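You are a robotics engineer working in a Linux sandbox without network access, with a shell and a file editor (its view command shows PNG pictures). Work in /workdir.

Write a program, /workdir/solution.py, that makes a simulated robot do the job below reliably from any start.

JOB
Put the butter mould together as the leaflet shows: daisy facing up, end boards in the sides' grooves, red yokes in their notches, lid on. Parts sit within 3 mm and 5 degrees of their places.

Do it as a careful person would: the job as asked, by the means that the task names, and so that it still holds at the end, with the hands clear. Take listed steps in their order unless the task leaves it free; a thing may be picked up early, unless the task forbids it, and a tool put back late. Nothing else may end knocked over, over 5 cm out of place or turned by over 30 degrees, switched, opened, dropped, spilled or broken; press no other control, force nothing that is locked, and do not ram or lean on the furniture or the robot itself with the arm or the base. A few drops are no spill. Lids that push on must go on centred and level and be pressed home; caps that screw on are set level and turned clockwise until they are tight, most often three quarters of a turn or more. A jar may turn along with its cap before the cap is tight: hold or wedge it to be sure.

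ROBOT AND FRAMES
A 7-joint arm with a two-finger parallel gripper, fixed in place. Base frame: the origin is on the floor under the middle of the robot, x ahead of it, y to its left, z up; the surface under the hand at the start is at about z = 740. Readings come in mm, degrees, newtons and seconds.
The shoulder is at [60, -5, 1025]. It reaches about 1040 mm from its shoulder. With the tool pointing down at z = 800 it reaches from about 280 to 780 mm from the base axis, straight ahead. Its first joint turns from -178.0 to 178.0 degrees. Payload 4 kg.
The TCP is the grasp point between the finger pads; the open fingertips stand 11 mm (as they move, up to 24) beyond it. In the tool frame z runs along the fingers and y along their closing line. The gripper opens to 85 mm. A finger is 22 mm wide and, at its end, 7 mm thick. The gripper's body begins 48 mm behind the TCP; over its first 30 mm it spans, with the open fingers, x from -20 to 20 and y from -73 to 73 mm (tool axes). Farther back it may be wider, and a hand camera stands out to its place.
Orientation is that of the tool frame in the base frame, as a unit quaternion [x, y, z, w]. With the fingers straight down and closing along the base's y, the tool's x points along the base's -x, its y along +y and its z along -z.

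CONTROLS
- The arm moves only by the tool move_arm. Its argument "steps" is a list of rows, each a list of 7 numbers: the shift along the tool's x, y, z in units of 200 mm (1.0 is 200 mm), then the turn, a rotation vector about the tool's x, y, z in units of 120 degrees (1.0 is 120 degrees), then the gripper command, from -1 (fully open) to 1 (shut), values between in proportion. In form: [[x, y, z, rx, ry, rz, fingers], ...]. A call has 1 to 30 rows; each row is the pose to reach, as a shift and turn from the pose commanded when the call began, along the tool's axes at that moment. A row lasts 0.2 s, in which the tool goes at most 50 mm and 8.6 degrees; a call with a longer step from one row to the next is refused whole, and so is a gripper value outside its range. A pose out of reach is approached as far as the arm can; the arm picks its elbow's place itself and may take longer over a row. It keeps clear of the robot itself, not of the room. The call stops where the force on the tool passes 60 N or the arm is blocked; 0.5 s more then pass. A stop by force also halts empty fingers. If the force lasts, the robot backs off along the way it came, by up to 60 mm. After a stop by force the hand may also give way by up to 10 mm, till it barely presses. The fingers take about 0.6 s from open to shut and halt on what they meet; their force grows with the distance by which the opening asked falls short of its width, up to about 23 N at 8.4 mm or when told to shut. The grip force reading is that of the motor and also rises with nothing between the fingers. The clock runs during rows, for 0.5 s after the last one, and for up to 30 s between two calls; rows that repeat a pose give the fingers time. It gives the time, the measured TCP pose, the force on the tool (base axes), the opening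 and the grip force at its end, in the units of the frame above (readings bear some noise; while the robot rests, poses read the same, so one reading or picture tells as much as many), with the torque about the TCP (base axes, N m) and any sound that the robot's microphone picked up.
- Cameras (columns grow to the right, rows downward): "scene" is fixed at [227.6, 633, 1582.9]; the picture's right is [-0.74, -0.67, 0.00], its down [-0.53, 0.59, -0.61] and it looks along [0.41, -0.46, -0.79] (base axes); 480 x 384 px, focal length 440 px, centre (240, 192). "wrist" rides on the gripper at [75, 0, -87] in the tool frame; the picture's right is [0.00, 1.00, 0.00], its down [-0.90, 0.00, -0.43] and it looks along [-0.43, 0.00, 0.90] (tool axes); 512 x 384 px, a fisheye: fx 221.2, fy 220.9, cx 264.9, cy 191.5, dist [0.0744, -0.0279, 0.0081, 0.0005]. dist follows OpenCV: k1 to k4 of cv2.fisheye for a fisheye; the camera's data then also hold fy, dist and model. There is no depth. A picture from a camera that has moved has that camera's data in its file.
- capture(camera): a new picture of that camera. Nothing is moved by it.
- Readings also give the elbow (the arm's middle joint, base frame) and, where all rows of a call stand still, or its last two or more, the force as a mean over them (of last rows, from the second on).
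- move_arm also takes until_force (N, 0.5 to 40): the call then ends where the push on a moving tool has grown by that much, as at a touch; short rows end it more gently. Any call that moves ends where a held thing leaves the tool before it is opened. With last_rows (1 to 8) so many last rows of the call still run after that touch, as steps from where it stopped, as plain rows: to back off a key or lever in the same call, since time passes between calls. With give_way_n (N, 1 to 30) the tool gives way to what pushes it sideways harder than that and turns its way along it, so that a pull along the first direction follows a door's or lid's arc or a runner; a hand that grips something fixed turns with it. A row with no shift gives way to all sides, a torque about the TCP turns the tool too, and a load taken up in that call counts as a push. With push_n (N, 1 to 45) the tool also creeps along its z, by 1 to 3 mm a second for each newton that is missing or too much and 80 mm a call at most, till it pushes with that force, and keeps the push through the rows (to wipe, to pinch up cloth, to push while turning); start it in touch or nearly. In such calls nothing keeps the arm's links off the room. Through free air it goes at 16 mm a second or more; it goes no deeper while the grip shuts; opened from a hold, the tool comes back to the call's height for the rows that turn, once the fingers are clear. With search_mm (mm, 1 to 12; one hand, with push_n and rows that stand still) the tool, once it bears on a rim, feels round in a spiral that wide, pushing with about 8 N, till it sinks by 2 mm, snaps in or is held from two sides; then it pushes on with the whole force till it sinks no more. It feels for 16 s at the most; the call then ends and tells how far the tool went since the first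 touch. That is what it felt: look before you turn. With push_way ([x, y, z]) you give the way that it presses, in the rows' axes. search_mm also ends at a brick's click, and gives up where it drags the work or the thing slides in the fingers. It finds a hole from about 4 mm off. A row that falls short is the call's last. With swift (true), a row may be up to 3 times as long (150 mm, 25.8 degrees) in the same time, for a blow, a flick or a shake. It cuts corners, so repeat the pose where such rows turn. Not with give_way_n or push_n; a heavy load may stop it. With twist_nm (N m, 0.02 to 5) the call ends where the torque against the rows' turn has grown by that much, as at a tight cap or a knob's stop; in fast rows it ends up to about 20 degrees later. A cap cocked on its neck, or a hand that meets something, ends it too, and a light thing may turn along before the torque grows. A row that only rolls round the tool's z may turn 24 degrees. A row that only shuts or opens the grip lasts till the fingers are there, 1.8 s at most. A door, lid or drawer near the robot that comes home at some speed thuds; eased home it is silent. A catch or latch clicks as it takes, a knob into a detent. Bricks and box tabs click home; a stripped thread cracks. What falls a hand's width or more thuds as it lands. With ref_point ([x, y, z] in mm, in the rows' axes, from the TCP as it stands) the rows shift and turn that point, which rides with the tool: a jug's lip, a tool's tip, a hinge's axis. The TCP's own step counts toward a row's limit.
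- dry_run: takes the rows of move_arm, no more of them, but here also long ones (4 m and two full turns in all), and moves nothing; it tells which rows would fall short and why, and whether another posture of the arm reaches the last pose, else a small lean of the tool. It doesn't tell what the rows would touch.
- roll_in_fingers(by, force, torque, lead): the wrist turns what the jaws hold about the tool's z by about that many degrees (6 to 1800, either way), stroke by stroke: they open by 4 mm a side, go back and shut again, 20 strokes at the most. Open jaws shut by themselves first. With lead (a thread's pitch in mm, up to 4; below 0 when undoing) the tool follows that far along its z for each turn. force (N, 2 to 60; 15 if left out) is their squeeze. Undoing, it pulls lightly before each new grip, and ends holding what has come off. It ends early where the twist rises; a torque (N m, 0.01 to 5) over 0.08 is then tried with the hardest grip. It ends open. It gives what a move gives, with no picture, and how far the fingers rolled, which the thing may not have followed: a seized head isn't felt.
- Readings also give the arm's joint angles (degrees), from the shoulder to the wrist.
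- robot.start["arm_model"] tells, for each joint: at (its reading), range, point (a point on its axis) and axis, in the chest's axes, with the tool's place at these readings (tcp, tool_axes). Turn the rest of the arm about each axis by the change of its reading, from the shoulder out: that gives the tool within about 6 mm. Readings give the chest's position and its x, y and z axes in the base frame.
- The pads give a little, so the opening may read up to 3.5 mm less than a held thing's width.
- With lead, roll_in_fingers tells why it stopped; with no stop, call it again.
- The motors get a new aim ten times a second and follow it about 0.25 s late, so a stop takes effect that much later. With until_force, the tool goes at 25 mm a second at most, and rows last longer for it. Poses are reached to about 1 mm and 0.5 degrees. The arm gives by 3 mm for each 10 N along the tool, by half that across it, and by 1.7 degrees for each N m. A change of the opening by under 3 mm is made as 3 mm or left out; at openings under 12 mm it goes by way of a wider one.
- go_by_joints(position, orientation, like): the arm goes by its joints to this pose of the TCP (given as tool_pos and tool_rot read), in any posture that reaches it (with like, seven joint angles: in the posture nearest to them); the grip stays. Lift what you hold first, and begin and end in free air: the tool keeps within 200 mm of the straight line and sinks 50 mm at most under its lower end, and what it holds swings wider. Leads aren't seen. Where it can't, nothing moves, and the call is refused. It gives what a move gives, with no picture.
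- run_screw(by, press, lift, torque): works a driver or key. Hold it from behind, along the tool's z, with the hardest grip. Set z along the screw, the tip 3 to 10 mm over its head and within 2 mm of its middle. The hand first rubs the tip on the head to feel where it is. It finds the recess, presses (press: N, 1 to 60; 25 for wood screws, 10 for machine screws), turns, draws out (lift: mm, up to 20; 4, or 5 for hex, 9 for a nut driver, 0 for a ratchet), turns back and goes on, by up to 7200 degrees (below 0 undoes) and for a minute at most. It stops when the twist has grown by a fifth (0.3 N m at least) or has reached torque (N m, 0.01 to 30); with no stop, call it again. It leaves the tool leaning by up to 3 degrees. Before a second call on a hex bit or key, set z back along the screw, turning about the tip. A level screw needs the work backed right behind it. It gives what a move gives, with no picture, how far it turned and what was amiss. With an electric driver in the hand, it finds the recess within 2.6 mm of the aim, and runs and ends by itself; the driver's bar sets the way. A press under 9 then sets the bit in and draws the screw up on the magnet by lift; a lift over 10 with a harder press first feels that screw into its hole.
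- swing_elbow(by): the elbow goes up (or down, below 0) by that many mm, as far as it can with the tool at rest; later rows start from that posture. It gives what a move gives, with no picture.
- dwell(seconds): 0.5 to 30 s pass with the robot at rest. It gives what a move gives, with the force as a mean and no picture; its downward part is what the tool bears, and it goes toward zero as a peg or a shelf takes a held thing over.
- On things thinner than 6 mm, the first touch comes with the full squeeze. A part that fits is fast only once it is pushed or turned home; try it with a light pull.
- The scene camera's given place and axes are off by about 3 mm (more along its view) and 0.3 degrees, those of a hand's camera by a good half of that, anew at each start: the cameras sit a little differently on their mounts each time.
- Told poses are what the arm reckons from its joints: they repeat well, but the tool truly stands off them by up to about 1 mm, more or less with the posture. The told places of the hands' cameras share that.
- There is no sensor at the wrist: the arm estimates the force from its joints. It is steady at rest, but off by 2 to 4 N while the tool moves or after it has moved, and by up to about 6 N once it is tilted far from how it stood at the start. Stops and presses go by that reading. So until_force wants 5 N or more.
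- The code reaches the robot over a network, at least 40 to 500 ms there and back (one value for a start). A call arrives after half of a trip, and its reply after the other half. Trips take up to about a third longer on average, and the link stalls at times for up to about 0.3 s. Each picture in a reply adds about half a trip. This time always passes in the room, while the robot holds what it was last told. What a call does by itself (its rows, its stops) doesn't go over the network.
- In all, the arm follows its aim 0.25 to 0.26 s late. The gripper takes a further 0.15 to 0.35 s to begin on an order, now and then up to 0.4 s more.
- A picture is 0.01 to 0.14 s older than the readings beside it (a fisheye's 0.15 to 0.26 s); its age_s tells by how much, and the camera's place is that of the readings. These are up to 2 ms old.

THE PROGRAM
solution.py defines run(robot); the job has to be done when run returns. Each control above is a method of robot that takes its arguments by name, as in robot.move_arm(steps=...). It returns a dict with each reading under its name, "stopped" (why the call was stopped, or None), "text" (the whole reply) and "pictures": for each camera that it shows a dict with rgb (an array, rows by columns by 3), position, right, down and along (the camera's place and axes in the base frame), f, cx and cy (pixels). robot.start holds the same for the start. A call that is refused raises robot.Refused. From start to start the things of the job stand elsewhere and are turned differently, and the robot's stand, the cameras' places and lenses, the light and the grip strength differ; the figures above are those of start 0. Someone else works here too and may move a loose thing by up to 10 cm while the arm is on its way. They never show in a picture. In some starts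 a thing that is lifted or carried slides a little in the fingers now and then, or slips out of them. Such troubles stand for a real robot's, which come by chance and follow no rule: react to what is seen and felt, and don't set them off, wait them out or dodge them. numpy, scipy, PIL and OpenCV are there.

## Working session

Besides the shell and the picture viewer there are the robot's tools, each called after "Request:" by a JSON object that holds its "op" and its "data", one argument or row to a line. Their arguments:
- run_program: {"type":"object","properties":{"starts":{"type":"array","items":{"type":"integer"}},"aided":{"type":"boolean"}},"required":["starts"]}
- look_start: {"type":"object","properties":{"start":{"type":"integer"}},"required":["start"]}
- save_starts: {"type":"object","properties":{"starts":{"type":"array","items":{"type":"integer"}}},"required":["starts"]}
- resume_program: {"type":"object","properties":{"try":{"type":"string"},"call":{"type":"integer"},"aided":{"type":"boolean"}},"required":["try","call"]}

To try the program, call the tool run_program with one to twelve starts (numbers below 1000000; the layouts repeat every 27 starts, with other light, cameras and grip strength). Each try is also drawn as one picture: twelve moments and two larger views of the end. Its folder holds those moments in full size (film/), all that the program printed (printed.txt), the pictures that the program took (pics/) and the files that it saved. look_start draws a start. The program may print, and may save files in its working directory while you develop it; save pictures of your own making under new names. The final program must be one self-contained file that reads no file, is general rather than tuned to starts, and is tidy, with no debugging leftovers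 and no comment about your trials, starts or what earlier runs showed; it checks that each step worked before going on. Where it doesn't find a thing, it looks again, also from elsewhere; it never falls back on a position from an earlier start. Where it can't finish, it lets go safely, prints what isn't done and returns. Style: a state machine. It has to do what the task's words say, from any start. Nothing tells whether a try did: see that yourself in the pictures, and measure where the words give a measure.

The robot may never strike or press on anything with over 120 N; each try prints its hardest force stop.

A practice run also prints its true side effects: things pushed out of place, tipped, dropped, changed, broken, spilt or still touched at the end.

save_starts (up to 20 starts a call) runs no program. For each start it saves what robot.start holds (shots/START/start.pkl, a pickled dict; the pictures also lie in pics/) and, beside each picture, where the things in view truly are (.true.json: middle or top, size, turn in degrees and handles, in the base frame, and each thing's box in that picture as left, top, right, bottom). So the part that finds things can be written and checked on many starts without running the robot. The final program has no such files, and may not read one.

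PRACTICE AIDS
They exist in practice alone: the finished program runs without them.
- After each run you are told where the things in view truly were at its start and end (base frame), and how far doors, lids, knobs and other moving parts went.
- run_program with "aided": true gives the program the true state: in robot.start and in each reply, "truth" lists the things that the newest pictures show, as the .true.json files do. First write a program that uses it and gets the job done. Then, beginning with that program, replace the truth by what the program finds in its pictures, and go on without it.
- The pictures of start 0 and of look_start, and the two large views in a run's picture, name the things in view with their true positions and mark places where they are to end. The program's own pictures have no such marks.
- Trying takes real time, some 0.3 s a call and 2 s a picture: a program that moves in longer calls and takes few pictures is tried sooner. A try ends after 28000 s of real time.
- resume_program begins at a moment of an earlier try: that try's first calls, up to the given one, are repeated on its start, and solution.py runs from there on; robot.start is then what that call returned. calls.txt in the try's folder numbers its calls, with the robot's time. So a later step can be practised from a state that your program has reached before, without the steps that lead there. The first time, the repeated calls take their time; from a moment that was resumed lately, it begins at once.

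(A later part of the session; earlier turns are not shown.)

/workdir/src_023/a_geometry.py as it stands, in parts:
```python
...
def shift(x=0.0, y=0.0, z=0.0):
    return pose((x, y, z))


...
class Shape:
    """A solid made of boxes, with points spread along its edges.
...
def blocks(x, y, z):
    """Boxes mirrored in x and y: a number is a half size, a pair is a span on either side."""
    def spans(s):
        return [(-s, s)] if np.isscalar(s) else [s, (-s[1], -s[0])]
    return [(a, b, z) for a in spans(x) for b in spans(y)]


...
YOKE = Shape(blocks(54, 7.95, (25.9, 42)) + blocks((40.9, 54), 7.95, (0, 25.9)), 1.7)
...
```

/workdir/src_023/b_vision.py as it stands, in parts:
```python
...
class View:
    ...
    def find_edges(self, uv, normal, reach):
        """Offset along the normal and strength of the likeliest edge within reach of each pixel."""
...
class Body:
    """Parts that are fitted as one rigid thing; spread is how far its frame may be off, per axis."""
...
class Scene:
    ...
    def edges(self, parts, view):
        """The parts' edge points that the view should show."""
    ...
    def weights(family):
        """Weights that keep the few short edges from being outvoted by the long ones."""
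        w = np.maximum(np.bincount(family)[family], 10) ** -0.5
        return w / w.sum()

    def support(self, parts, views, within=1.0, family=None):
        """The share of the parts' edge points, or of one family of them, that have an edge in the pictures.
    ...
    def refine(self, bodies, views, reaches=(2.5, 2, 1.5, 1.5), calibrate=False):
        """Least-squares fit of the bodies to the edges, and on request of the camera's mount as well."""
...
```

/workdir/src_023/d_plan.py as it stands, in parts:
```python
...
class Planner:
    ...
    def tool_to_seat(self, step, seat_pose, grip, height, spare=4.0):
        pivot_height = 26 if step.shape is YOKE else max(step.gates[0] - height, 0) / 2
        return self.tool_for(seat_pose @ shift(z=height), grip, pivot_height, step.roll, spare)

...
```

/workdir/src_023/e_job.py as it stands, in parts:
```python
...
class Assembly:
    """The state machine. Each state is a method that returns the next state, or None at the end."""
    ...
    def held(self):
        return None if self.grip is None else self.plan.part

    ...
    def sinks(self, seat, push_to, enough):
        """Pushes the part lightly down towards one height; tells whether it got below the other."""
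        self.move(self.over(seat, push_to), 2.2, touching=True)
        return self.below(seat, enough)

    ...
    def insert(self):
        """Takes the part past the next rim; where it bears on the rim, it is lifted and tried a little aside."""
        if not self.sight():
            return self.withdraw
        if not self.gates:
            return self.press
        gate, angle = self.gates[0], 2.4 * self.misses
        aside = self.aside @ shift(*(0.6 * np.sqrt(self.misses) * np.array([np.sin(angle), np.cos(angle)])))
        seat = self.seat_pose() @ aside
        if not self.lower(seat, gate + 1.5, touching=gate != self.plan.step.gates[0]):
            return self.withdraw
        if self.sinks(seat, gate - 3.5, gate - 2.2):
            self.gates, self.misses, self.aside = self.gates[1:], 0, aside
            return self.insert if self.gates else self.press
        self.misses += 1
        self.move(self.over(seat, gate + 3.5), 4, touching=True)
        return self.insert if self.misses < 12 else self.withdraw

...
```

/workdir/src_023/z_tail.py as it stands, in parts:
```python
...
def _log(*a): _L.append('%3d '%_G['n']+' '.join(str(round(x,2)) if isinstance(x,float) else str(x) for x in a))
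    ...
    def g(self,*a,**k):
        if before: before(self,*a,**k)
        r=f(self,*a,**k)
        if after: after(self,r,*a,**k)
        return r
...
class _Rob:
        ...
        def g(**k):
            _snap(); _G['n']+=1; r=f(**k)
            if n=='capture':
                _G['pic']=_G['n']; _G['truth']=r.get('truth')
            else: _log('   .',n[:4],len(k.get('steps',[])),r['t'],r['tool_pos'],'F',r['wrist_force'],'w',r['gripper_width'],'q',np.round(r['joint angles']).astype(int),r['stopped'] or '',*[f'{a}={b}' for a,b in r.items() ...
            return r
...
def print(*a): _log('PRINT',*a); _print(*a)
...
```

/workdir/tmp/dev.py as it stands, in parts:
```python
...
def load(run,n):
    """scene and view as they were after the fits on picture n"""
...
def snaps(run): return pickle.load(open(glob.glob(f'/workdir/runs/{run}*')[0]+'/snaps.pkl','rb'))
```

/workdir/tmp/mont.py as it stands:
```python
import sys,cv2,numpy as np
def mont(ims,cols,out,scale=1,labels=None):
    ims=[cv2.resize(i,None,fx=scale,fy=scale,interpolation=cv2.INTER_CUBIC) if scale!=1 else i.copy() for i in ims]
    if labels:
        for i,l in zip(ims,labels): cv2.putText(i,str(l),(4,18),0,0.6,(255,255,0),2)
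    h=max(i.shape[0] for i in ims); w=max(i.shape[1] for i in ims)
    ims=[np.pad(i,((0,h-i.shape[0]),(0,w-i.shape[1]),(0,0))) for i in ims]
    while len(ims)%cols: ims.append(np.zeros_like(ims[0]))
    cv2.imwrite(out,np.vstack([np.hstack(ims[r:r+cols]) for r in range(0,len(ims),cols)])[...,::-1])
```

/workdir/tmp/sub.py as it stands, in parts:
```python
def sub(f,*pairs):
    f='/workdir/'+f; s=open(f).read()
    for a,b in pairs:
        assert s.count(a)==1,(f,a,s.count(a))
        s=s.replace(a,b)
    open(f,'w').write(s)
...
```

View /workdir/tmp/o.png

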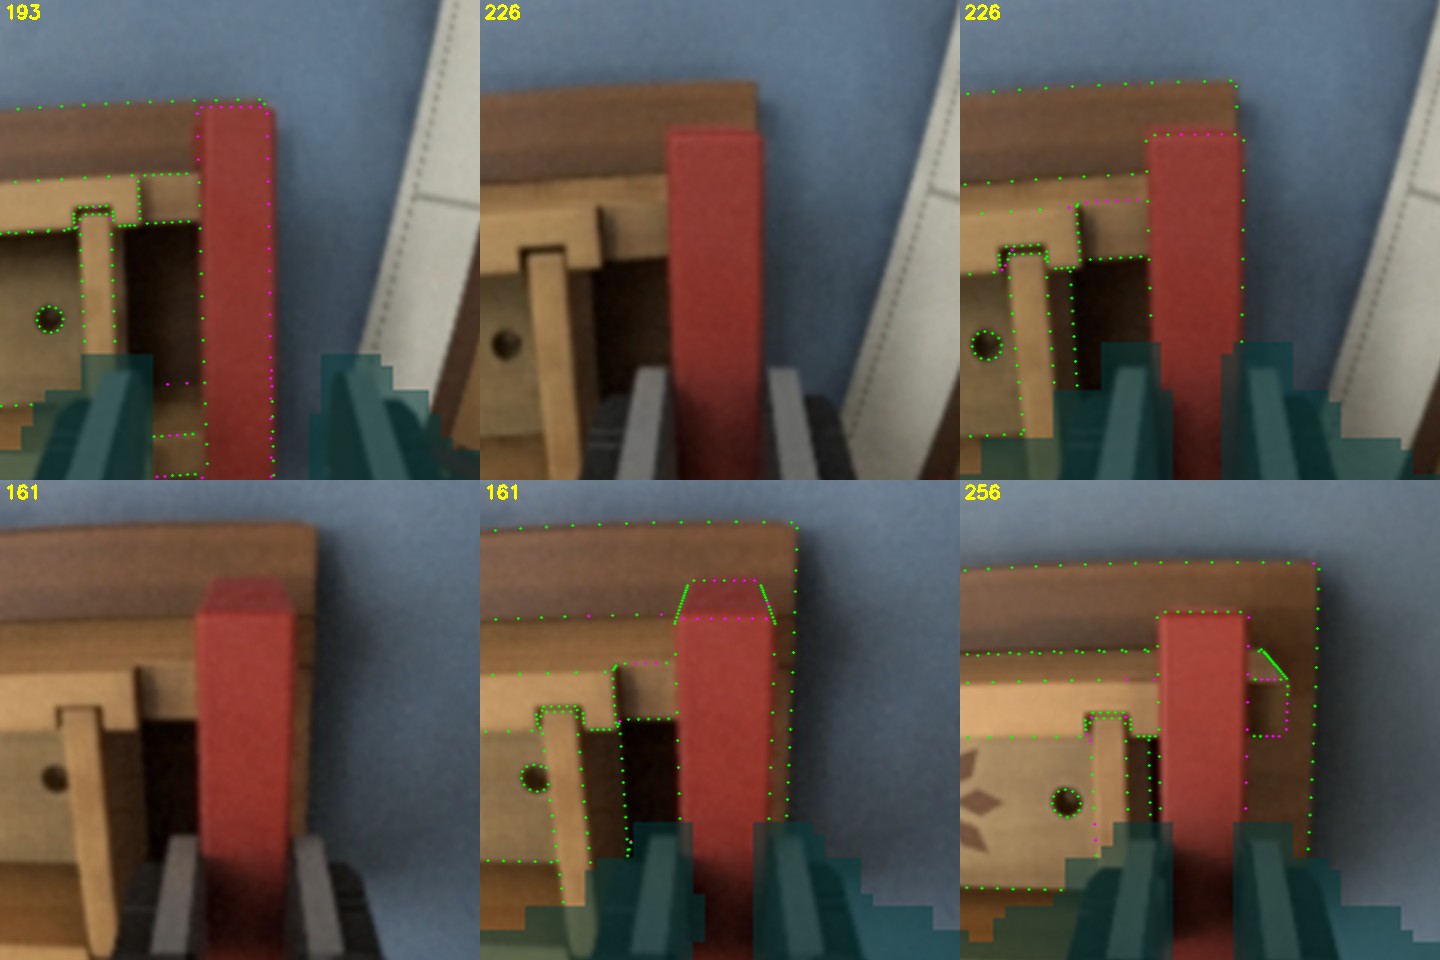

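```bash
cd /workdir/tmp; cat > t8.py <<'E'
from dev import *
import dev
name=sys.argv[1]
D=[]
for d in sorted(glob.glob('/workdir/runs/02[23]_start*')):
    run=d.split('/')[-1]
    if run=='022_start6': continue
    k=0
    for n,S in snaps(run).items():
        if S['plan'] and S['plan'][0] in dict(yoke=(9,10),end=(7,8),lid=(4,))[name] and S['state']=='pick' and S['floor'][S['plan'][0]] in (740,746) and k<2:
            sc,v,_=load(run,n); p=sc.parts[S['plan'][0]]
            if sc.support([p],[v])>0.7: D.append((sc,v,p,p.pose,0)); k+=1; G=n
        elif S['plan'] and k and S['state']=='align' and n-G<9:
            sc,v,_=load(run,n); p=sc.parts[S['plan'][0]]
            if norm(S['grip'][:3,3]-S['plan'][3][:3,3])<1: D.append((sc,v,p,p.pose,1))
print({t['name']:t['size'] for t in S['truth']},len(D))
def mk(L,W,H,b):
    if name=='yoke': return Shape(blocks(L,W,(25.9,H))+blocks((40.9,L),W,(0,25.9)),b)
    if name=='end': return Shape(blocks(L,W,(0,H)),b)
def ev(P):
    sh=mk(*P); R=[[],[]]
    for sc,v,p,T,h in D:
        p.shape=sh; p.pose=T
        if not h: p.pose=p.settled
        sc.refine([Body([p],(1,1,.2,.1,.1,1))],[v],(2,1.5,1.5))
        e=sc.edges([p],v); o,s=v.find_edges(e.uv,e.normal,2.5); w=sc.weights(e.family)*(s>7)
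        R[h].append(w@np.minimum(abs(o),1.5)/w.sum())
    return np.array([np.mean(r) for r in R])
for P in eval(sys.argv[2]): print(P,ev(P).round(3).tolist(),flush=True)
E
python3 t8.py yoke "[(54,7.95,42,1.7)]+[(L,W,42,b) for b in (0.3,.8,1.3) for L in (53.75,54.25) for W in (7.7,8)]"
```

```text
{'mould base': [220.0, 130.0, 31.0], 'daisy plate': [105.0, 54.0, 14.0], 'grooved side': [190.0, 12.0, 60.0], 'end board': [64.0, 8.0, 51.0], 'locking yoke': [108.0, 16.0, 42.0], 'mould lid': [128.0, 80.0, 48.0], 'narrow drying stand': [50.0, 95.0, 16.0], 'leaflet': [420.0, 193.0, 265.0], 'wide drying stand': [100.0, 100.0, 16.0]} 69
(54, 7.95, 42, 1.7) [0.217, 0.397]
(53.75, 7.7, 42, 0.3) [0.28, 0.452]
(53.75, 8, 42, 0.3) [0.304, 0.504]
(54.25, 7.7, 42, 0.3) [0.347, 0.537]
(54.25, 8, 42, 0.3) [0.372, 0.583]
(53.75, 7.7, 42, 0.8) [0.286, 0.448]
(53.75, 8, 42, 0.8) [0.259, 0.448]
(54.25, 7.7, 42, 0.8) [0.289, 0.462]
(54.25, 8, 42, 0.8) [0.293, 0.486]
(53.75, 7.7, 42, 1.3) [0.343, 0.481]
(53.75, 8, 42, 1.3) [0.25, 0.427]
(54.25, 7.7, 42, 1.3) [0.266, 0.433]
(54.25, 8, 42, 1.3) [0.227, 0.419]
```

```bash
cd /workdir/tmp; cat > t9.py <<'E'
from dev import *
import re
for d in sorted(sum((glob.glob(f'/workdir/runs/{a}*') for a in sys.argv[1:]),[])):
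    A=pickle.load(open(d+'/snaps.pkl','rb')); out=[]
    for l in open(d+'/log.txt'):
        w=l.split()
        if 'PLAN' in l and '78, 0' in l: out.append('|')
        if w[1:3]==['SINK','2.5']:
            v=[float(x) for x in re.findall(r'\[([^\]]*)\]',l)[0].split()]
            S=A[max(n for n in A if n<int(w[0]))]; _,seat,flip,g=S['plan']
            outw=(1 if seat==0 else -1)*(1 if flip==0 else -1); y=v[1]-26*np.radians(v[3])
            if out[-1]=='|': out.append('ty%+d'%round(outw*g[1,1]))
            out.append('%s(%.1f %.1f %.1f z%.1f)'%(w[3][0],y*outw,v[4],v[5],v[2]))
    print(d[-11:],' '.join(out)[:330])
E
python3 t9.py 022 023
```

```text
022_start10 | ty-1 T(0.0 0.2 -0.2 z2.8) | ty+1 T(-0.0 0.1 -0.1 z2.4)
022_start11 | ty-1 T(0.0 0.1 0.1 z2.0) | ty+1 T(-0.0 0.2 0.2 z2.2)
022_start12 | ty-1 F(-0.6 -0.1 -0.1 z5.7) T(0.4 -0.1 -0.0 z2.2) | ty+1 T(-0.3 0.2 -0.2 z2.8)
022_start13 | ty-1 T(-0.6 -0.3 0.2 z2.4) | ty+1 F(-0.1 0.3 0.2 z5.8) T(-0.6 -0.1 0.0 z2.4)
022_start15 | ty+1 F(-0.0 0.0 -0.0 z6.0) T(0.3 -0.1 -0.2 z2.4) | ty-1 T(0.2 0.1 0.0 z1.7)
/022_start4 | ty+1 F(0.5 0.1 0.1 z5.0) T(0.6 0.0 -0.1 z2.9) | ty-1 T(-0.5 0.2 0.1 z2.5)
/022_start5 | ty-1 T(-0.3 0.2 -0.1 z2.2) | ty+1 T(-0.4 0.0 -0.0 z2.4)
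/022_start6 
/022_start8 | ty-1 T(-0.2 0.2 -0.0 z2.7) | ty+1 T(-0.1 0.2 -0.1 z2.5)
/022_start9 | ty+1 T(-0.2 0.1 -0.1 z2.5) | ty-1 T(-0.7 -0.2 0.1 z2.4)
023_start12 | ty+1 F(0.4 0.2 0.0 z5.8) F(-0.7 -0.6 0.3 z5.6) T(-0.2 -0.1 -0.2 z2.5) | ty-1 F(-0.4 0.1 0.2 z5.4) F(-0.8 0.2 0.2 z5.0) T(0.1 -0.1 0.3 z2.3)
023_start16 | ty-1 T(-0.3 0.2 0.1 z2.4) | ty+1 F(-0.3 -0.2 -0.2 z7.0) F(-0.3 0.1 0.3 z8.0) T(0.0 0.1 0.1 z3.4) F(0.2 -0.1 -0.2 z7.2) F(-0.6 0.1 -0.0 z7.2) F(0.4 0.2 0.0 z7.3) T(0.5 0.7 -0.0 z3.4)
023_start17 | ty+1 T(0.1 -0.1 -0.1 z2.7) | ty-1 T(0.4 0.1 0.2 z3.0)
023_start18 | ty+1 F(0.5 -0.3 0.0 z5.0) T(-0.6 -0.1 0.1 z2.6) | ty-1 T(-0.3 0.2 -0.2 z2.7)
023_start19 | ty-1 F(-0.5 -0.1 -0.1 z6.1) T(0.9 -0.1 -0.0 z2.3) | ty-1 T(0.1 0.2 -0.1 z2.8)
023_start20 | ty+1 T(0.0 -0.3 0.2 z2.4) | | ty+1 F(0.3 0.0 -0.2 z6.9) F(-0.2 -0.2 0.1 z6.6) F(0.5 -0.1 -0.3 z6.9) F(0.5 0.1 0.0 z6.5) F(-1.3 0.0 0.1 z6.8) F(0.9 -0.2 -0.2 z6.4) F(-0.5 0.2 0.1 z6.9) F(-0.5 -0.0 0.2 z6.7) F(1.8 -0.0 0.2 z6.1) F(-1.4 -0.3 -0.0 z6.8) T(0.9 0.2 0.1 z1.9)
023_start21 | ty-1 F(-0.2 -0.2 0.1 z6.1) T(0.6 -0.1 0.1 z2.0) | ty+1 T(-0.1 0.3 0.2 z1.8)
023_start23 | ty-1 T(-0.1 -0.2 -0.0 z2.3) | ty+1 F(-0.3 0.2 -0.2 z5.6) T(0.5 -0.0 -0.2 z2.2)
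023_start26 | ty+1 T(0.4 0.1 -0.1 z2.0) | ty-1 T(0.3 0.2 0.0 z2.5)
/023_start6 | ty+1 F(-0.5 0.1 0.1 z5.9) T(0.5 0.1 0.1 z2.8) | ty-1 T(-0.5 -0.1 0.1 z2.7)
```

```bash
cd /workdir/tmp && cat > e.py <<'E'
from sub import *
sub('src/d_plan.py',("pivot_height = 26 if step.shape is YOKE","pivot_height = max(26, step.low) if step.shape is YOKE"))
sub('src/e_job.py',('''        if self.sinks(seat, gate - 3.5, gate - 2.2):
            self.gates, self.misses, self.aside = self.gates[1:], 0, aside
            return self.insert if self.gates else self.press
''','''        for rub in (0, 1.3, -1.3, 2.5, -2.5) if self.held.shape is YOKE else (0,):
            if self.sinks(seat @ shift(y=rub), gate - 3.5, gate - 2.2):
                self.gates, self.misses, self.aside = self.gates[1:], 0, aside @ shift(y=rub / 3)
                return self.insert if self.gates else self.press
'''),('''"""Takes the part past the next rim; where it bears on the rim, it is lifted and tried a little aside."""''','''"""Takes the part past the next rim; where it bears on the rim, it is lifted and tried a little aside.

        A yoke, whose notches are the closest fit, is first slid to and fro under the light push.
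        """'''))
E
python3 e.py; cd ..; cat > hook_x.py <<'E'
def HOOK(j):
    rng=np.random.default_rng(int(j.robot.start['pictures']['wrist']['rgb'].sum()))
    def lift():
        r=Assembly.lift(j)
        if r==j.insert: j.aside=shift(y=rng.choice([-1,1])*rng.uniform(.7,1.2)); _log('BIAS',j.aside[1,3])
        return r
    j.lift=lift
E
./build.sh hook_x.py
```

```text
(no output)
```

Request:
{"op": "run_program", "data": {
  "starts": [20,16,12],
  "aided": true
}}

```text
start 20: the program ran to its end; ended at 442 s after 245 calls; force stops 0; side effects: none; picture: runs/024_start20/film.png
truly, at the start (base frame, mm): mould base middle [698.0, 185.0, 756.0], turned -167.0 degrees; daisy plate middle [474.0, 204.0, 747.0], turned -85.0 degrees; grooved side middle [689.0, 414.0, 776.0], turned -91.0 degrees; end board middle [699.0, 5.0, 771.0], turned -94.0 degrees; locking yoke middle [492.0, 333.0, 761.0], turned 115.0 degrees; grooved side middle [749.0, 413.0, 776.0], turned -91.0 degrees; end board middle [754.0, 1.0, 771.0], turned -94.0 degrees; locking yoke middle [538.0, 469.0, 761.0], turned 47.0 degrees; mould lid middle [449.0, -94.0, 764.0], turned 25.0 degrees; narrow drying stand middle [727.0, 3.0, 748.0], turned -94.0 degrees
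truly, at the end (base frame, mm): mould base middle [699.0, 185.0, 756.0], turned -167.0 degrees; grooved side middle [707.0, 152.0, 786.0], turned 13.0 degrees; end board middle [642.0, 172.0, 789.0], turned -77.0 degrees; locking yoke middle [624.0, 168.0, 805.0], turned 103.0 degrees; grooved side middle [692.0, 218.0, 786.0], turned -167.0 degrees; locking yoke middle [776.0, 202.0, 805.0], turned 103.0 degrees; mould lid middle [699.0, 185.0, 828.0], turned 13.0 degrees; narrow drying stand middle [727.0, 3.0, 748.0], turned -94.0 degrees
The butter mould is assembled.

start 16: the program ran to its end; ended at 490 s after 266 calls; force stops 0; side effects: none; picture: runs/024_start16/film.png
truly, at the start (base frame, mm): mould base middle [730.0, 173.0, 756.0], turned 132.0 degrees; daisy plate middle [567.0, -26.0, 747.0], turned 59.0 degrees; grooved side middle [680.0, 427.0, 776.0], turned -78.0 degrees; end board middle [729.0, -68.0, 771.0], turned -58.0 degrees; locking yoke middle [549.0, 147.0, 761.0], turned -70.0 degrees; grooved side middle [739.0, 440.0, 776.0], turned -78.0 degrees; end board middle [776.0, -39.0, 771.0], turned -58.0 degrees; locking yoke middle [456.0, 315.0, 761.0], turned -27.0 degrees; mould lid middle [707.0, -285.0, 764.0], turned 99.0 degrees
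truly, at the end (base frame, mm): mould base middle [730.0, 173.0, 756.0], turned 132.0 degrees; grooved side middle [705.0, 150.0, 786.0], turned -48.0 degrees; locking yoke middle [782.0, 114.0, 805.0], turned 42.0 degrees; grooved side middle [756.0, 195.0, 786.0], turned 132.0 degrees; locking yoke middle [678.0, 231.0, 805.0], turned 42.0 degrees; mould lid middle [731.0, 172.0, 828.0], turned 132.0 degrees; narrow drying stand middle [753.0, -54.0, 748.0], turned -58.0 degrees
The butter mould is assembled.

start 12: the program ran to its end; ended at 450 s after 268 calls; force stops 0; side effects: none; picture: runs/024_start12/film.png
truly, at the start (base frame, mm): mould base middle [612.0, 132.0, 756.0], turned 154.0 degrees; daisy plate middle [466.0, -86.0, 747.0], turned -97.0 degrees; grooved side middle [705.0, 448.0, 776.0], turned -109.0 degrees; end board middle [637.0, -18.0, 771.0], turned -123.0 degrees; locking yoke middle [555.0, 459.0, 761.0], turned -74.0 degrees; grooved side middle [762.0, 428.0, 776.0], turned -109.0 degrees; end board middle [683.0, -48.0, 771.0], turned -123.0 degrees; locking yoke middle [565.0, 266.0, 761.0], turned 176.0 degrees; mould lid middle [727.0, -266.0, 764.0], turned 109.0 degrees; narrow drying stand middle [660.0, -33.0, 748.0], turned -123.0 degrees
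truly, at the end (base frame, mm): mould base middle [612.0, 132.0, 756.0], turned 154.0 degrees; grooved side middle [597.0, 102.0, 786.0], turned -26.0 degrees; locking yoke middle [542.0, 167.0, 805.0], turned -115.0 degrees; grooved side middle [626.0, 163.0, 786.0], turned 154.0 degrees; end board middle [560.0, 159.0, 790.0], turned -116.0 degrees; locking yoke middle [682.0, 98.0, 805.0], turned -116.0 degrees; mould lid middle [612.0, 133.0, 828.0], turned 154.0 degrees; narrow drying stand middle [660.0, -33.0, 748.0], turned -123.0 degrees
The butter mould is assembled.
```

```bash
cd /workdir; ./ev | sed 's/yoke:miss2.5/m/g'| cut -c1-400; for s in 20 16 12; do ./lg 024_start$s | awk '/BIAS/{p=1} p&&/SINK|BIAS|MISFIT/{print} /MISFIT/{p=0}' | cut -c1-110; done
```

```text
024_start12 m@163 m@164 m@165 m@166 m@167 m@171 m@172 m@173 m@174 m@175 m@179 m@180 m@181 m@182 m@183 m@187 m@188 m@189 m@190 m@191 m@230 m@231 m@232 m@233 m@234 m@238 m@239 m@240 "OK"@268 worst 0.8
024_start16 side:c13@68 m@200 m@201 m@202 m@203 m@204 m@208 m@209 m@210 m@211 m@212 m@216 m@217 m@218 m@219 m@220 m@224 m@225 m@226 m@227 m@228 m@232 m@233 m@234 m@235 m@236 "OK"@266 worst 1.0
024_start20 withdraw@101 m@176 m@177 m@178 m@179 yokeP:c11@185 yoke:c18@205 m@215 m@216 m@217 m@218 "OK"@245 worst 0.8
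173 BIAS 0.86
176 SINK 2.5 False [-0.3 0.8 6. -0. 0.5 0.1] F [-1.7, -0.7, 4.6]
177 SINK 2.5 False [-0.2 1.6 6. -0. 0.5 0.1] F [-2.4, -1.1, 4.9]
178 SINK 2.5 False [-0.3 1.8 6. 0.6 0.3 -0.1] F [1.9, -0.8, 4.2]
179 SINK 2.5 False [-0.2 1.7 6.1 -0. 0.4 -0.1] F [-4.2, -1.9, 6.3]
180 SINK 2.5 True [ 0. -1. 2.4 0.3 0.2 0.1] F [1.9, -0.3, -1.1]
181 SINK -1.5 True [-0.2 -0.3 0.4 0.2 -0.1 -0. ] F [0.1, -2.1, 2.7]
185 MISFIT yoke [0.3 0.2] [ 0. 0.3 -0. 0.1 -0.2 0.1] ERR [0.3 0.3 0.1] tilt 0 est 0.3
212 BIAS -1.08
215 SINK 2.5 False [-0.2 -3.8 7. -4.4 0.1 -0.3] F [-1.2, -1.4, 3.5]
216 SINK 2.5 False [-0.1 -3.1 6.6 -4. -0.1 0.2] F [0.0, -0.9, 3.4]
217 SINK 2.5 False [ 0.4 -4.4 6.1 -4.7 0.1 0. ] F [-1.7, -0.7, 4.6]
218 SINK 2.5 False [ 0.1 -2.8 5.8 -4.1 -0. 0.1] F [0.4, -0.2, 2.6]
219 SINK 2.5 True [-0.6 -4. 2.1 -4.1 0.1 0.2] F [-1.6, -1.9, -0.8]
220 SINK -1.5 True [-0.2 -4. 1.3 -4.4 -0.1 0.2] F [-1.4, -1.5, 3.3]
224 MISFIT yoke [0.8 0.8] [-0.4 -0.5 0.7 -0.1 0.1 0.2] ERR [0.9 0.3 1.1] tilt 0 est 0.1
161 BIAS 0.76
164 SINK 2.5 True [-0.2 0.9 3. -0.1 0.1 -0.4] F [-1.4, 0.6, -0.6]
165 SINK -1.5 True [-0.5 0.6 -0.8 -0.2 0.2 -0.4] F [-0.2, 1.0, 2.1]
169 MISFIT yoke [0.9 0.3] [-0.5 0.3 -0.1 -0.3 0.2 -0.2] ERR [ 0.3 -0.8 -0. ] tilt 0 est 0.4
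197 BIAS -1.1
200 SINK 2.5 False [ 0.9 -1.3 6.4 0.1 -0.2 -0.1] F [-1.7, -0.1, 4.7]
201 SINK 2.5 False [ 0.7 -1.4 6.3 -0. -0.2 -0.1] F [-0.4, -0.5, 4.4]
202 SINK 2.5 False [ 1.1 -1.3 6.6 0.2 -0.1 -0.1] F [-2.8, 0.7, 4.5]
203 SINK 2.5 False [ 0.8 -1.1 6.6 -0.4 -0.2 -0.2] F [1.2, -0.6, 3.4]
204 SINK 2.5 False [ 1.6 -2.5 6.6 -0.1 -0. -0. ] F [-2.9, 1.6, 4.1]
208 SINK 2.5 False [ 1.3 -1.6 6.5 -0.1 -0.1 0. ] F [-2.8, 1.0, 4.3]
209 SINK 2.5 False [ 1.1 -1.7 6.5 -0.2 -0. 0. ] F [-1.7, 0.3, 4.0]
210 SINK 2.5 False [ 1.1 -1.9 6.5 -0.1 0. 0. ] F [-3.1, 2.0, 4.6]
211 SINK 2.5 False [ 1. -1.9 6.4 -0.3 0. 0. ] F [0.0, 0.1, 3.9]
212 SINK 2.5 False [ 1.2 -2.3 6.5 -0. 0.1 0. ] F [-3.4, 2.3, 4.9]
216 SINK 2.5 False [ 0.5 -1. 6.5 -0.1 -0.2 -0.2] F [-2.4, 1.4, 3.9]
217 SINK 2.5 False [ 0.5 -1. 6.5 -0.3 -0.3 -0.2] F [-1.6, 0.2, 4.1]
218 SINK 2.5 False [ 0.9 -1.1 6.6 -0. -0.2 -0.1] F [-3.4, 0.9, 3.9]
219 SINK 2.5 False [ 0.2 -1. 6.4 -0.3 -0.3 -0.3] F [-1.2, -1.2, 2.8]
220 SINK 2.5 False [ 0.8 -1.6 6. 0.1 -0.4 -0.1] F [-4.4, 2.4, 4.1]
224 SINK 2.5 False [ 2. -1.4 6.4 -0.1 -0.3 -0.1] F [-3.0, 0.9, 3.8]
225 SINK 2.5 False [ 1.9 -1.2 6.3 -0.2 -0.4 -0.3] F [-1.0, -0.3, 3.3]
226 SINK 2.5 False [ 2.1 -1.5 6.3 0. -0.4 -0.1] F [-2.8, 1.4, 4.1]
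227 SINK 2.5 False [ 1.8 -1.3 6.2 -0.4 -0.5 -0.4] F [0.9, -0.6, 2.9]
228 SINK 2.5 False [ 2.1 -1.7 6.4 0.1 -0.2 -0.1] F [-4.0, 1.6, 4.4]
232 SINK 2.5 False [ 0.2 -2.6 6.7 -0.2 -0. -0.1] F [-1.3, 1.5, 4.3]
233 SINK 2.5 False [-0.1 -2.7 6.7 -0.3 0. -0.1] F [-0.3, 0.7, 4.5]
234 SINK 2.5 False [ 0.1 -2.6 6.7 -0.1 0. -0.1] F [-1.8, 2.5, 4.8]
235 SINK 2.5 False [ 0.2 -2. 6.7 -0.5 -0.1 -0. ] F [0.9, -0.2, 4.0]
236 SINK 2.5 False [ 0.8 -3.7 6.6 -0.1 -0.1 -0.1] F [-3.0, 2.2, 4.8]
240 SINK 2.5 True [-0.6 -0. 2.3 -0.1 -0.1 0.1] F [-1.9, 0.5, -0.6]
241 SINK -1.5 True [-0.4 -0.5 0.8 -0.2 -0. 0.1] F [-1.8, 0.3, 3.0]
245 MISFIT yoke [0.8 0.4] [-0.6 0. 0.3 -0. 0.2 0.4] ERR [ 0.5 -0.2 -0.1] tilt 0 est 0.1
160 BIAS 1.03
163 SINK 2.5 False [-0.1 1.7 6.1 0.2 0.2 0.2] F [-2.0, -0.9, 7.6]
164 SINK 2.5 False [0. 1.9 6.1 0.3 0. 0.1] F [-3.6, -0.5, 6.8]
165 SINK 2.5 False [-0.1 1.9 6.1 0.4 0.1 0.1] F [-1.0, -2.0, 6.1]
166 SINK 2.5 False [-0.6 3.1 6. 0.2 0.1 0.2] F [-3.7, -0.1, 6.4]
167 SINK 2.5 False [-0.4 0.6 5.8 0.5 -0. 0.2] F [0.5, -1.0, 4.5]
171 SINK 2.5 False [-0.2 0.8 6.4 0.3 0. 0. ] F [-2.3, -0.4, 7.7]
172 SINK 2.5 False [-0.2 1. 6.4 0.3 0.1 0. ] F [-3.0, 0.1, 7.9]
173 SINK 2.5 False [-0.2 1.1 6.4 0.5 0. -0.1] F [-0.1, -1.0, 7.0]
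174 SINK 2.5 False [-0.4 2.1 6.3 0.1 0. 0. ] F [-3.2, 0.3, 8.3]
175 SINK 2.5 False [-0.2 1.4 6.3 0.7 0.1 -0.1] F [1.5, -0.6, 6.8]
179 SINK 2.5 False [-0.3 1.6 6.5 -0.1 -0.1 0.2] F [-3.2, -0.6, 8.2]
180 SINK 2.5 False [-0.4 1.7 6.5 -0.2 0. 0.2] F [-4.4, -1.2, 8.5]
181 SINK 2.5 False [-0.3 1.8 6.5 0.1 -0. 0.2] F [-0.9, -0.7, 7.6]
182 SINK 2.5 False [-0.3 1.9 6.5 -0.3 -0.1 0.2] F [-4.8, -0.1, 8.1]
183 SINK 2.5 False [-0.4 1.6 6.4 0.3 0.1 0.2] F [1.4, -2.1, 6.8]
187 SINK 2.5 False [0.5 1.9 6.7 0.1 0. 0. ] F [-0.9, 0.7, 6.8]
188 SINK 2.5 False [ 0.5 2. 6.7 -0.1 -0. 0. ] F [-3.1, 0.7, 7.5]
189 SINK 2.5 False [ 0.5 2.1 6.7 0.2 -0. 0. ] F [-0.5, -0.4, 6.8]
190 SINK 2.5 False [-0.1 3.7 6.7 -0.1 0.1 0. ] F [-3.4, 1.1, 7.4]
191 SINK 2.5 False [0.1 2.2 6.6 0.4 0.1 0.2] F [1.1, -0.8, 6.7]
195 SINK 2.5 True [-0.6 -0.1 2.1 -0.1 -0.1 0.1] F [-0.6, -0.4, 0.5]
196 SINK -1.5 True [-0.5 -0.1 0.2 -0.1 0. 0.1] F [-1.1, -0.1, 5.1]
200 MISFIT yoke [0.5 0.5] [-0.1 0.1 0.2 0.1 -0.3 0.3] ERR [0.4 0.1 0.2] tilt 0 est 0.4
227 BIAS -1.05
230 SINK 2.5 False [-0.4 -1.6 5.5 -0. -0. 0. ] F [-1.4, -2.1, 3.8]
231 SINK 2.5 False [-0.6 -1.5 5.5 -0.2 -0.1 0.1] F [0.9, -2.0, 4.7]
232 SINK 2.5 False [-0.2 -1.7 5.4 0.1 0.1 -0.1] F [-2.3, -1.6, 5.2]
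233 SINK 2.5 False [-0.6 -1. 5.4 -0.3 -0.1 0.2] F [1.2, -1.9, 4.0]
234 SINK 2.5 False [-0.2 -3.5 5.1 -0. 0.2 0. ] F [-3.2, -1.6, 3.9]
238 SINK 2.5 False [-0.1 -1.3 5.1 -0.1 0.2 0.2] F [-1.4, -1.5, 3.8]
239 SINK 2.5 False [-0.1 -1.3 5.1 -0.2 0.3 0.3] F [-0.3, -2.2, 4.1]
240 SINK 2.5 False [ 0.1 -2.3 5.1 -0.1 0.2 0.2] F [-1.8, -1.4, 4.2]
241 SINK 2.5 True [ 0. 0.7 1.4 0. -0. 0.3] F [0.6, -1.3, -2.1]
242 SINK -1.5 True [-0. -0.6 -0.9 -0. 0.1 0.3] F [-2.1, -0.7, 0.5]
246 MISFIT yoke [0.6 0.3] [-0.2 -0.5 -0.1 0. 0.2 0.1] ERR [ 0.5 -0. 0.3] tilt 0 est 0.1
```

```bash
cd /workdir && cp src_023/e_job.py src/ && cd tmp && cat > e.py <<'E'
from sub import *
sub('src/d_plan.py',("max(26, step.low)","max(26, step.low + 5)"))
E
python3 e.py; cd ..; sed -i 's/^SEED=0/SEED=1/' hook_drop.py; ./build.sh hook_drop.py
```

```text
(no output)
```

Request:
{"op": "run_program", "data": {
  "starts": [0,5,8,10,15,17,19,25],
  "aided": true
}}

```text
start 0: the program ran to its end; ended at 1408 s after 625 calls; force stops 0; side effects: none; picture: runs/025_start0/film.png
truly, at the start (base frame, mm): mould base middle [676.0, 174.0, 756.0], turned -180.0 degrees; daisy plate middle [409.0, 216.0, 747.0], turned -127.0 degrees; grooved side middle [657.0, 442.0, 776.0], turned -81.0 degrees; end board middle [710.0, 46.0, 771.0], turned -125.0 degrees; locking yoke middle [557.0, 411.0, 761.0], turned 85.0 degrees; grooved side middle [716.0, 452.0, 776.0], turned -81.0 degrees; end board middle [755.0, 14.0, 771.0], turned -125.0 degrees; locking yoke middle [398.0, 346.0, 761.0], turned 57.0 degrees; mould lid middle [446.0, -46.0, 764.0], turned 143.0 degrees; narrow drying stand middle [733.0, 30.0, 748.0], turned -125.0 degrees
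truly, at the end (base frame, mm): mould base middle [677.0, 174.0, 756.0], turned -180.0 degrees; daisy plate middle [677.0, 175.0, 771.0], turned -180.0 degrees; grooved side middle [677.0, 141.0, 786.0], turned 0.0 degrees; end board middle [619.0, 175.0, 789.0], turned -90.0 degrees; locking yoke middle [557.0, 411.0, 761.0], turned 85.0 degrees; grooved side middle [677.0, 209.0, 786.0], turned -180.0 degrees; end board middle [778.0, 70.0, 752.0], turned -144.0 degrees; locking yoke middle [398.0, 346.0, 761.0], turned 57.0 degrees; mould lid middle [446.0, -46.0, 764.0], turned 143.0 degrees; narrow drying stand middle [733.0, 30.0, 748.0], turned -125.0 degrees
DROP end board 0.25
carry: the end board has slipped out of the fingers
seek: not to be seen: end board
seek: not to be seen: end board
seek: not to be seen: end board
seek: not to be seen: end board
seek: not to be seen: end board
seek: not to be seen: end board
seek: not to be seen: end board
seek: not to be seen: end board
seek: not to be seen: end board
seek: not to be seen: end board
seek: not to be seen: end board
seek: not to be seen: end board
seek: not to be seen: end board
seek: not to be seen: end board
seek: not to be seen: end board
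Not in place: end board, yoke, yoke, lid

start 5: the program ran to its end; ended at 1187 s after 575 calls; force stops 0; side effects: none; picture: runs/025_start5/film.png
truly, at the start (base frame, mm): mould base middle [572.0, 192.0, 756.0], turned 180.0 degrees; daisy plate middle [625.0, -9.0, 747.0], turned 62.0 degrees; grooved side middle [648.0, 417.0, 776.0], turned -91.0 degrees; end board middle [715.0, 32.0, 771.0], turned -95.0 degrees; locking yoke middle [384.0, 330.0, 761.0], turned 96.0 degrees; grooved side middle [708.0, 417.0, 776.0], turned -91.0 degrees; end board middle [770.0, 27.0, 771.0], turned -95.0 degrees; locking yoke middle [473.0, 317.0, 761.0], turned -134.0 degrees; mould lid middle [699.0, -166.0, 764.0], turned 119.0 degrees; narrow drying stand middle [743.0, 29.0, 748.0], turned -95.0 degrees
truly, at the end (base frame, mm): mould base middle [574.0, 213.0, 756.0], turned -170.0 degrees; daisy plate middle [573.0, 212.0, 771.0], turned 10.0 degrees; grooved side middle [579.0, 179.0, 786.0], turned 10.0 degrees; end board middle [665.0, 227.0, 768.0], turned -172.0 degrees; locking yoke middle [384.0, 330.0, 761.0], turned 96.0 degrees; grooved side middle [569.0, 246.0, 786.0], turned -170.0 degrees; end board middle [770.0, 27.0, 771.0], turned -95.0 degrees; locking yoke middle [473.0, 317.0, 761.0], turned -134.0 degrees; mould lid middle [699.0, -166.0, 764.0], turned 119.0 degrees; narrow drying stand middle [743.0, 29.0, 748.0], turned -95.0 degrees
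DROP end board 0.86
carry: the end board has slipped out of the fingers
pick: the fingers do not get round the end board
pick: the fingers do not get round the end board
pick: the fingers do not get round the end board
pick: the fingers do not get round the end board
pick: the fingers do not get round the end board
pick: the fingers do not get round the end board
pick: the fingers do not get round the end board
pick: the fingers do not get round the end board
pick: the fingers do not get round the end board
pick: the fingers do not get round the end board
pick: the fingers do not get round the end board
pick: the fingers do not get round the end board
pick: the fingers do not get round the end board
pick: the end board is not between the fingers
pick: the fingers do not get round the end board
give_up: the arm stopped short (None)
Not in place: end board, end board, yoke, yoke, lid

start 8: the program ran to its end; ended at 3242 s after 877 calls; force stops 0; side effects: none; picture: runs/025_start8/film.png
truly, at the start (base frame, mm): mould base middle [526.0, -24.0, 756.0], turned -88.0 degrees; daisy plate middle [585.0, -209.0, 747.0], turned 113.0 degrees; grooved side middle [732.0, 182.0, 776.0], turned -88.0 degrees; end board middle [716.0, -193.0, 771.0], turned -61.0 degrees; locking yoke middle [461.0, 133.0, 761.0], turned -12.0 degrees; grooved side middle [791.0, 184.0, 776.0], turned -88.0 degrees; end board middle [764.0, -166.0, 771.0], turned -61.0 degrees; locking yoke middle [583.0, 172.0, 761.0], turned 95.0 degrees; mould lid middle [753.0, -29.0, 764.0], turned 113.0 degrees
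truly, at the end (base frame, mm): mould base middle [526.0, -24.0, 756.0], turned -88.0 degrees; daisy plate middle [527.0, -23.0, 771.0], turned -88.0 degrees; grooved side middle [493.0, -26.0, 786.0], turned -88.0 degrees; end board middle [716.0, -193.0, 771.0], turned -61.0 degrees; locking yoke middle [461.0, 133.0, 761.0], turned -12.0 degrees; grooved side middle [828.0, 188.0, 755.0], turned -91.0 degrees; end board middle [764.0, -166.0, 771.0], turned -61.0 degrees; locking yoke middle [583.0, 172.0, 761.0], turned 95.0 degrees; mould lid middle [753.0, -29.0, 764.0], turned 113.0 degrees; narrow drying stand middle [740.0, -179.0, 748.0], turned -61.0 degrees; wide drying stand middle [761.0, 185.0, 748.0], turned -90.0 degrees
DROP side 0.2
carry: the side has slipped out of the fingers
seek: not to be seen: side
seek: not to be seen: side
seek: not to be seen: side
seek: not to be seen: side
seek: not to be seen: side
seek: not to be seen: side
seek: not to be seen: side
seek: not to be seen: side
seek: not to be seen: side
seek: not to be seen: side
seek: not to be seen: side
seek: not to be seen: side
seek: not to be seen: side
seek: not to be seen: side
seek: not to be seen: side
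Not in place: side, end board, end board, yoke, yoke, lid

start 10: the program ran to its end; ended at 1741 s after 618 calls; force stops 0; side effects: none; picture: runs/025_start10/film.png
truly, at the start (base frame, mm): mould base middle [698.0, 221.0, 756.0], turned 112.0 degrees; daisy plate middle [669.0, -175.0, 747.0], turned -165.0 degrees; grooved side middle [587.0, 465.0, 776.0], turned -106.0 degrees; end board middle [733.0, -2.0, 771.0], turned -73.0 degrees; locking yoke middle [354.0, 459.0, 761.0], turned 127.0 degrees; grooved side middle [645.0, 449.0, 776.0], turned -106.0 degrees; end board middle [786.0, 14.0, 771.0], turned -73.0 degrees; locking yoke middle [464.0, 326.0, 761.0], turned 141.0 degrees; mould lid middle [509.0, 32.0, 764.0], turned 156.0 degrees; narrow drying stand middle [760.0, 6.0, 748.0], turned -73.0 degrees
truly, at the end (base frame, mm): mould base middle [698.0, 221.0, 756.0], turned 112.0 degrees; daisy plate middle [698.0, 221.0, 771.0], turned 112.0 degrees; grooved side middle [664.0, 208.0, 786.0], turned -68.0 degrees; end board middle [676.0, 276.0, 790.0], turned -158.0 degrees; locking yoke middle [354.0, 459.0, 761.0], turned 127.0 degrees; grooved side middle [729.0, 234.0, 786.0], turned 112.0 degrees; end board middle [724.0, 150.0, 824.0], turned 26.0 degrees; locking yoke middle [464.0, 326.0, 761.0], turned 141.0 degrees; mould lid middle [509.0, 32.0, 764.0], turned 156.0 degrees; narrow drying stand middle [760.0, 6.0, 748.0], turned -73.0 degrees
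DROP end board 0.76
carry: the end board has slipped out of the fingers
seek: not to be seen: end board, side
seek: not to be seen: end board, side
seek: not to be seen: end board, side
seek: not to be seen: end board, side
seek: not to be seen: end board, side
seek: not to be seen: end board, side
seek: not to be seen: end board, side
seek: not to be seen: end board, side
seek: not to be seen: end board, side
seek: not to be seen: end board, side
seek: not to be seen: end board, side
seek: not to be seen: end board, side
seek: not to be seen: end board, side
seek: not to be seen: end board, side
seek: not to be seen: end board, side
Not in place: end board, yoke, yoke, lid

start 15: the program ran to its end; ended at 743 s after 346 calls; force stops 0; side effects: none; picture: runs/025_start15/film.png
truly, at the start (base frame, mm): mould base middle [740.0, 156.0, 756.0], turned -143.0 degrees; daisy plate middle [520.0, 24.0, 747.0], turned -80.0 degrees; grooved side middle [647.0, 401.0, 776.0], turned -68.0 degrees; end board middle [644.0, -20.0, 771.0], turned -88.0 degrees; locking yoke middle [514.0, 413.0, 761.0], turned -136.0 degrees; grooved side middle [703.0, 424.0, 776.0], turned -68.0 degrees; end board middle [699.0, -18.0, 771.0], turned -88.0 degrees; locking yoke middle [470.0, 189.0, 761.0], turned -167.0 degrees; mould lid middle [725.0, -163.0, 764.0], turned -107.0 degrees
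truly, at the end (base frame, mm): mould base middle [740.0, 156.0, 756.0], turned -143.0 degrees; grooved side middle [760.0, 129.0, 786.0], turned 37.0 degrees; end board middle [695.0, 120.0, 789.0], turned -53.0 degrees; locking yoke middle [802.0, 203.0, 805.0], turned 127.0 degrees; grooved side middle [720.0, 183.0, 786.0], turned -143.0 degrees; locking yoke middle [678.0, 109.0, 805.0], turned 127.0 degrees; mould lid middle [740.0, 156.0, 828.0], turned 38.0 degrees; narrow drying stand middle [672.0, -19.0, 748.0], turned -88.0 degrees
DROP side 0.78
carry: the side has slipped out of the fingers
pick: the lid is not where it was
DROP lid 0.13
carry: the lid has slipped out of the fingers
The butter mould is assembled.

start 17: the program ran to its end; ended at 658 s after 353 calls; force stops 0; side effects: none; picture: runs/025_start17/film.png
truly, at the start (base frame, mm): mould base middle [483.0, 254.0, 756.0], turned -179.0 degrees; daisy plate middle [456.0, -101.0, 747.0], turned -97.0 degrees; grooved side middle [628.0, 414.0, 776.0], turned -76.0 degrees; end board middle [696.0, -59.0, 771.0], turned -91.0 degrees; locking yoke middle [526.0, 402.0, 761.0], turned 122.0 degrees; grooved side middle [686.0, 429.0, 776.0], turned -76.0 degrees; end board middle [751.0, -59.0, 771.0], turned -91.0 degrees; locking yoke middle [424.0, 425.0, 761.0], turned 120.0 degrees; mould lid middle [604.0, 60.0, 764.0], turned -169.0 degrees
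truly, at the end (base frame, mm): mould base middle [483.0, 254.0, 756.0], turned -179.0 degrees; grooved side middle [484.0, 220.0, 786.0], turned 1.0 degrees; locking yoke middle [405.0, 253.0, 805.0], turned -89.0 degrees; grooved side middle [482.0, 288.0, 786.0], turned -179.0 degrees; end board middle [425.0, 254.0, 789.0], turned -89.0 degrees; locking yoke middle [561.0, 256.0, 805.0], turned -89.0 degrees; mould lid middle [483.0, 255.0, 828.0], turned -179.0 degrees; narrow drying stand middle [723.0, -59.0, 748.0], turned -91.0 degrees
DROP end board 0.66
carry: the end board has slipped out of the fingers
DROP yoke 0.85
carry: the yoke has slipped out of the fingers
The butter mould is assembled.

start 19: the program ran to its end; ended at 752 s after 385 calls; force stops 0; side effects: none; picture: runs/025_start19/film.png
truly, at the start (base frame, mm): mould base middle [645.0, 180.0, 756.0], turned 28.0 degrees; daisy plate middle [407.0, 5.0, 747.0], turned 29.0 degrees; grooved side middle [605.0, 519.0, 776.0], turned -105.0 degrees; end board middle [709.0, -30.0, 771.0], turned -51.0 degrees; locking yoke middle [419.0, 164.0, 761.0], turned 94.0 degrees; grooved side middle [663.0, 503.0, 776.0], turned -105.0 degrees; end board middle [752.0, 4.0, 771.0], turned -51.0 degrees; locking yoke middle [474.0, 400.0, 761.0], turned 25.0 degrees; mould lid middle [706.0, -200.0, 764.0], turned -66.0 degrees; narrow drying stand middle [730.0, -13.0, 748.0], turned -51.0 degrees
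truly, at the end (base frame, mm): mould base middle [645.0, 180.0, 756.0], turned 28.0 degrees; grooved side middle [662.0, 150.0, 786.0], turned 28.0 degrees; end board middle [595.0, 153.0, 789.0], turned -62.0 degrees; locking yoke middle [578.0, 144.0, 805.0], turned -62.0 degrees; grooved side middle [630.0, 210.0, 786.0], turned -152.0 degrees; locking yoke middle [715.0, 218.0, 805.0], turned -62.0 degrees; mould lid middle [646.0, 180.0, 828.0], turned 28.0 degrees; narrow drying stand middle [730.0, -13.0, 748.0], turned -51.0 degrees
DROP side 0.48
carry: the side has slipped out of the fingers
pick: the arm stopped short (None)
DROP yoke 0.12
carry: the yoke has slipped out of the fingers
The butter mould is assembled.

start 25: the program ran to its end; ended at 606 s after 329 calls; force stops 0; side effects: none; picture: runs/025_start25/film.png
truly, at the start (base frame, mm): mould base middle [634.0, 185.0, 756.0], turned -26.0 degrees; daisy plate middle [405.0, 66.0, 747.0], turned -57.0 degrees; grooved side middle [661.0, 476.0, 776.0], turned -61.0 degrees; end board middle [628.0, 11.0, 771.0], turned -111.0 degrees; locking yoke middle [430.0, 501.0, 761.0], turned 66.0 degrees; grooved side middle [713.0, 505.0, 776.0], turned -61.0 degrees; end board middle [679.0, -8.0, 771.0], turned -111.0 degrees; locking yoke middle [535.0, 500.0, 761.0], turned -94.0 degrees; mould lid middle [615.0, -106.0, 764.0], turned -2.0 degrees; narrow drying stand middle [654.0, 2.0, 748.0], turned -111.0 degrees
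truly, at the end (base frame, mm): mould base middle [634.0, 185.0, 756.0], turned -26.0 degrees; grooved side middle [649.0, 216.0, 786.0], turned 154.0 degrees; locking yoke middle [705.0, 151.0, 805.0], turned 65.0 degrees; grooved side middle [620.0, 155.0, 786.0], turned -26.0 degrees; locking yoke middle [565.0, 220.0, 805.0], turned -115.0 degrees; mould lid middle [634.0, 186.0, 828.0], turned -26.0 degrees; narrow drying stand middle [653.0, 2.0, 748.0], turned -111.0 degrees
DROP side 0.35
carry: the side has slipped out of the fingers
DROP lid 0.39
carry: the lid has slipped out of the fingers
The butter mould is assembled.
```

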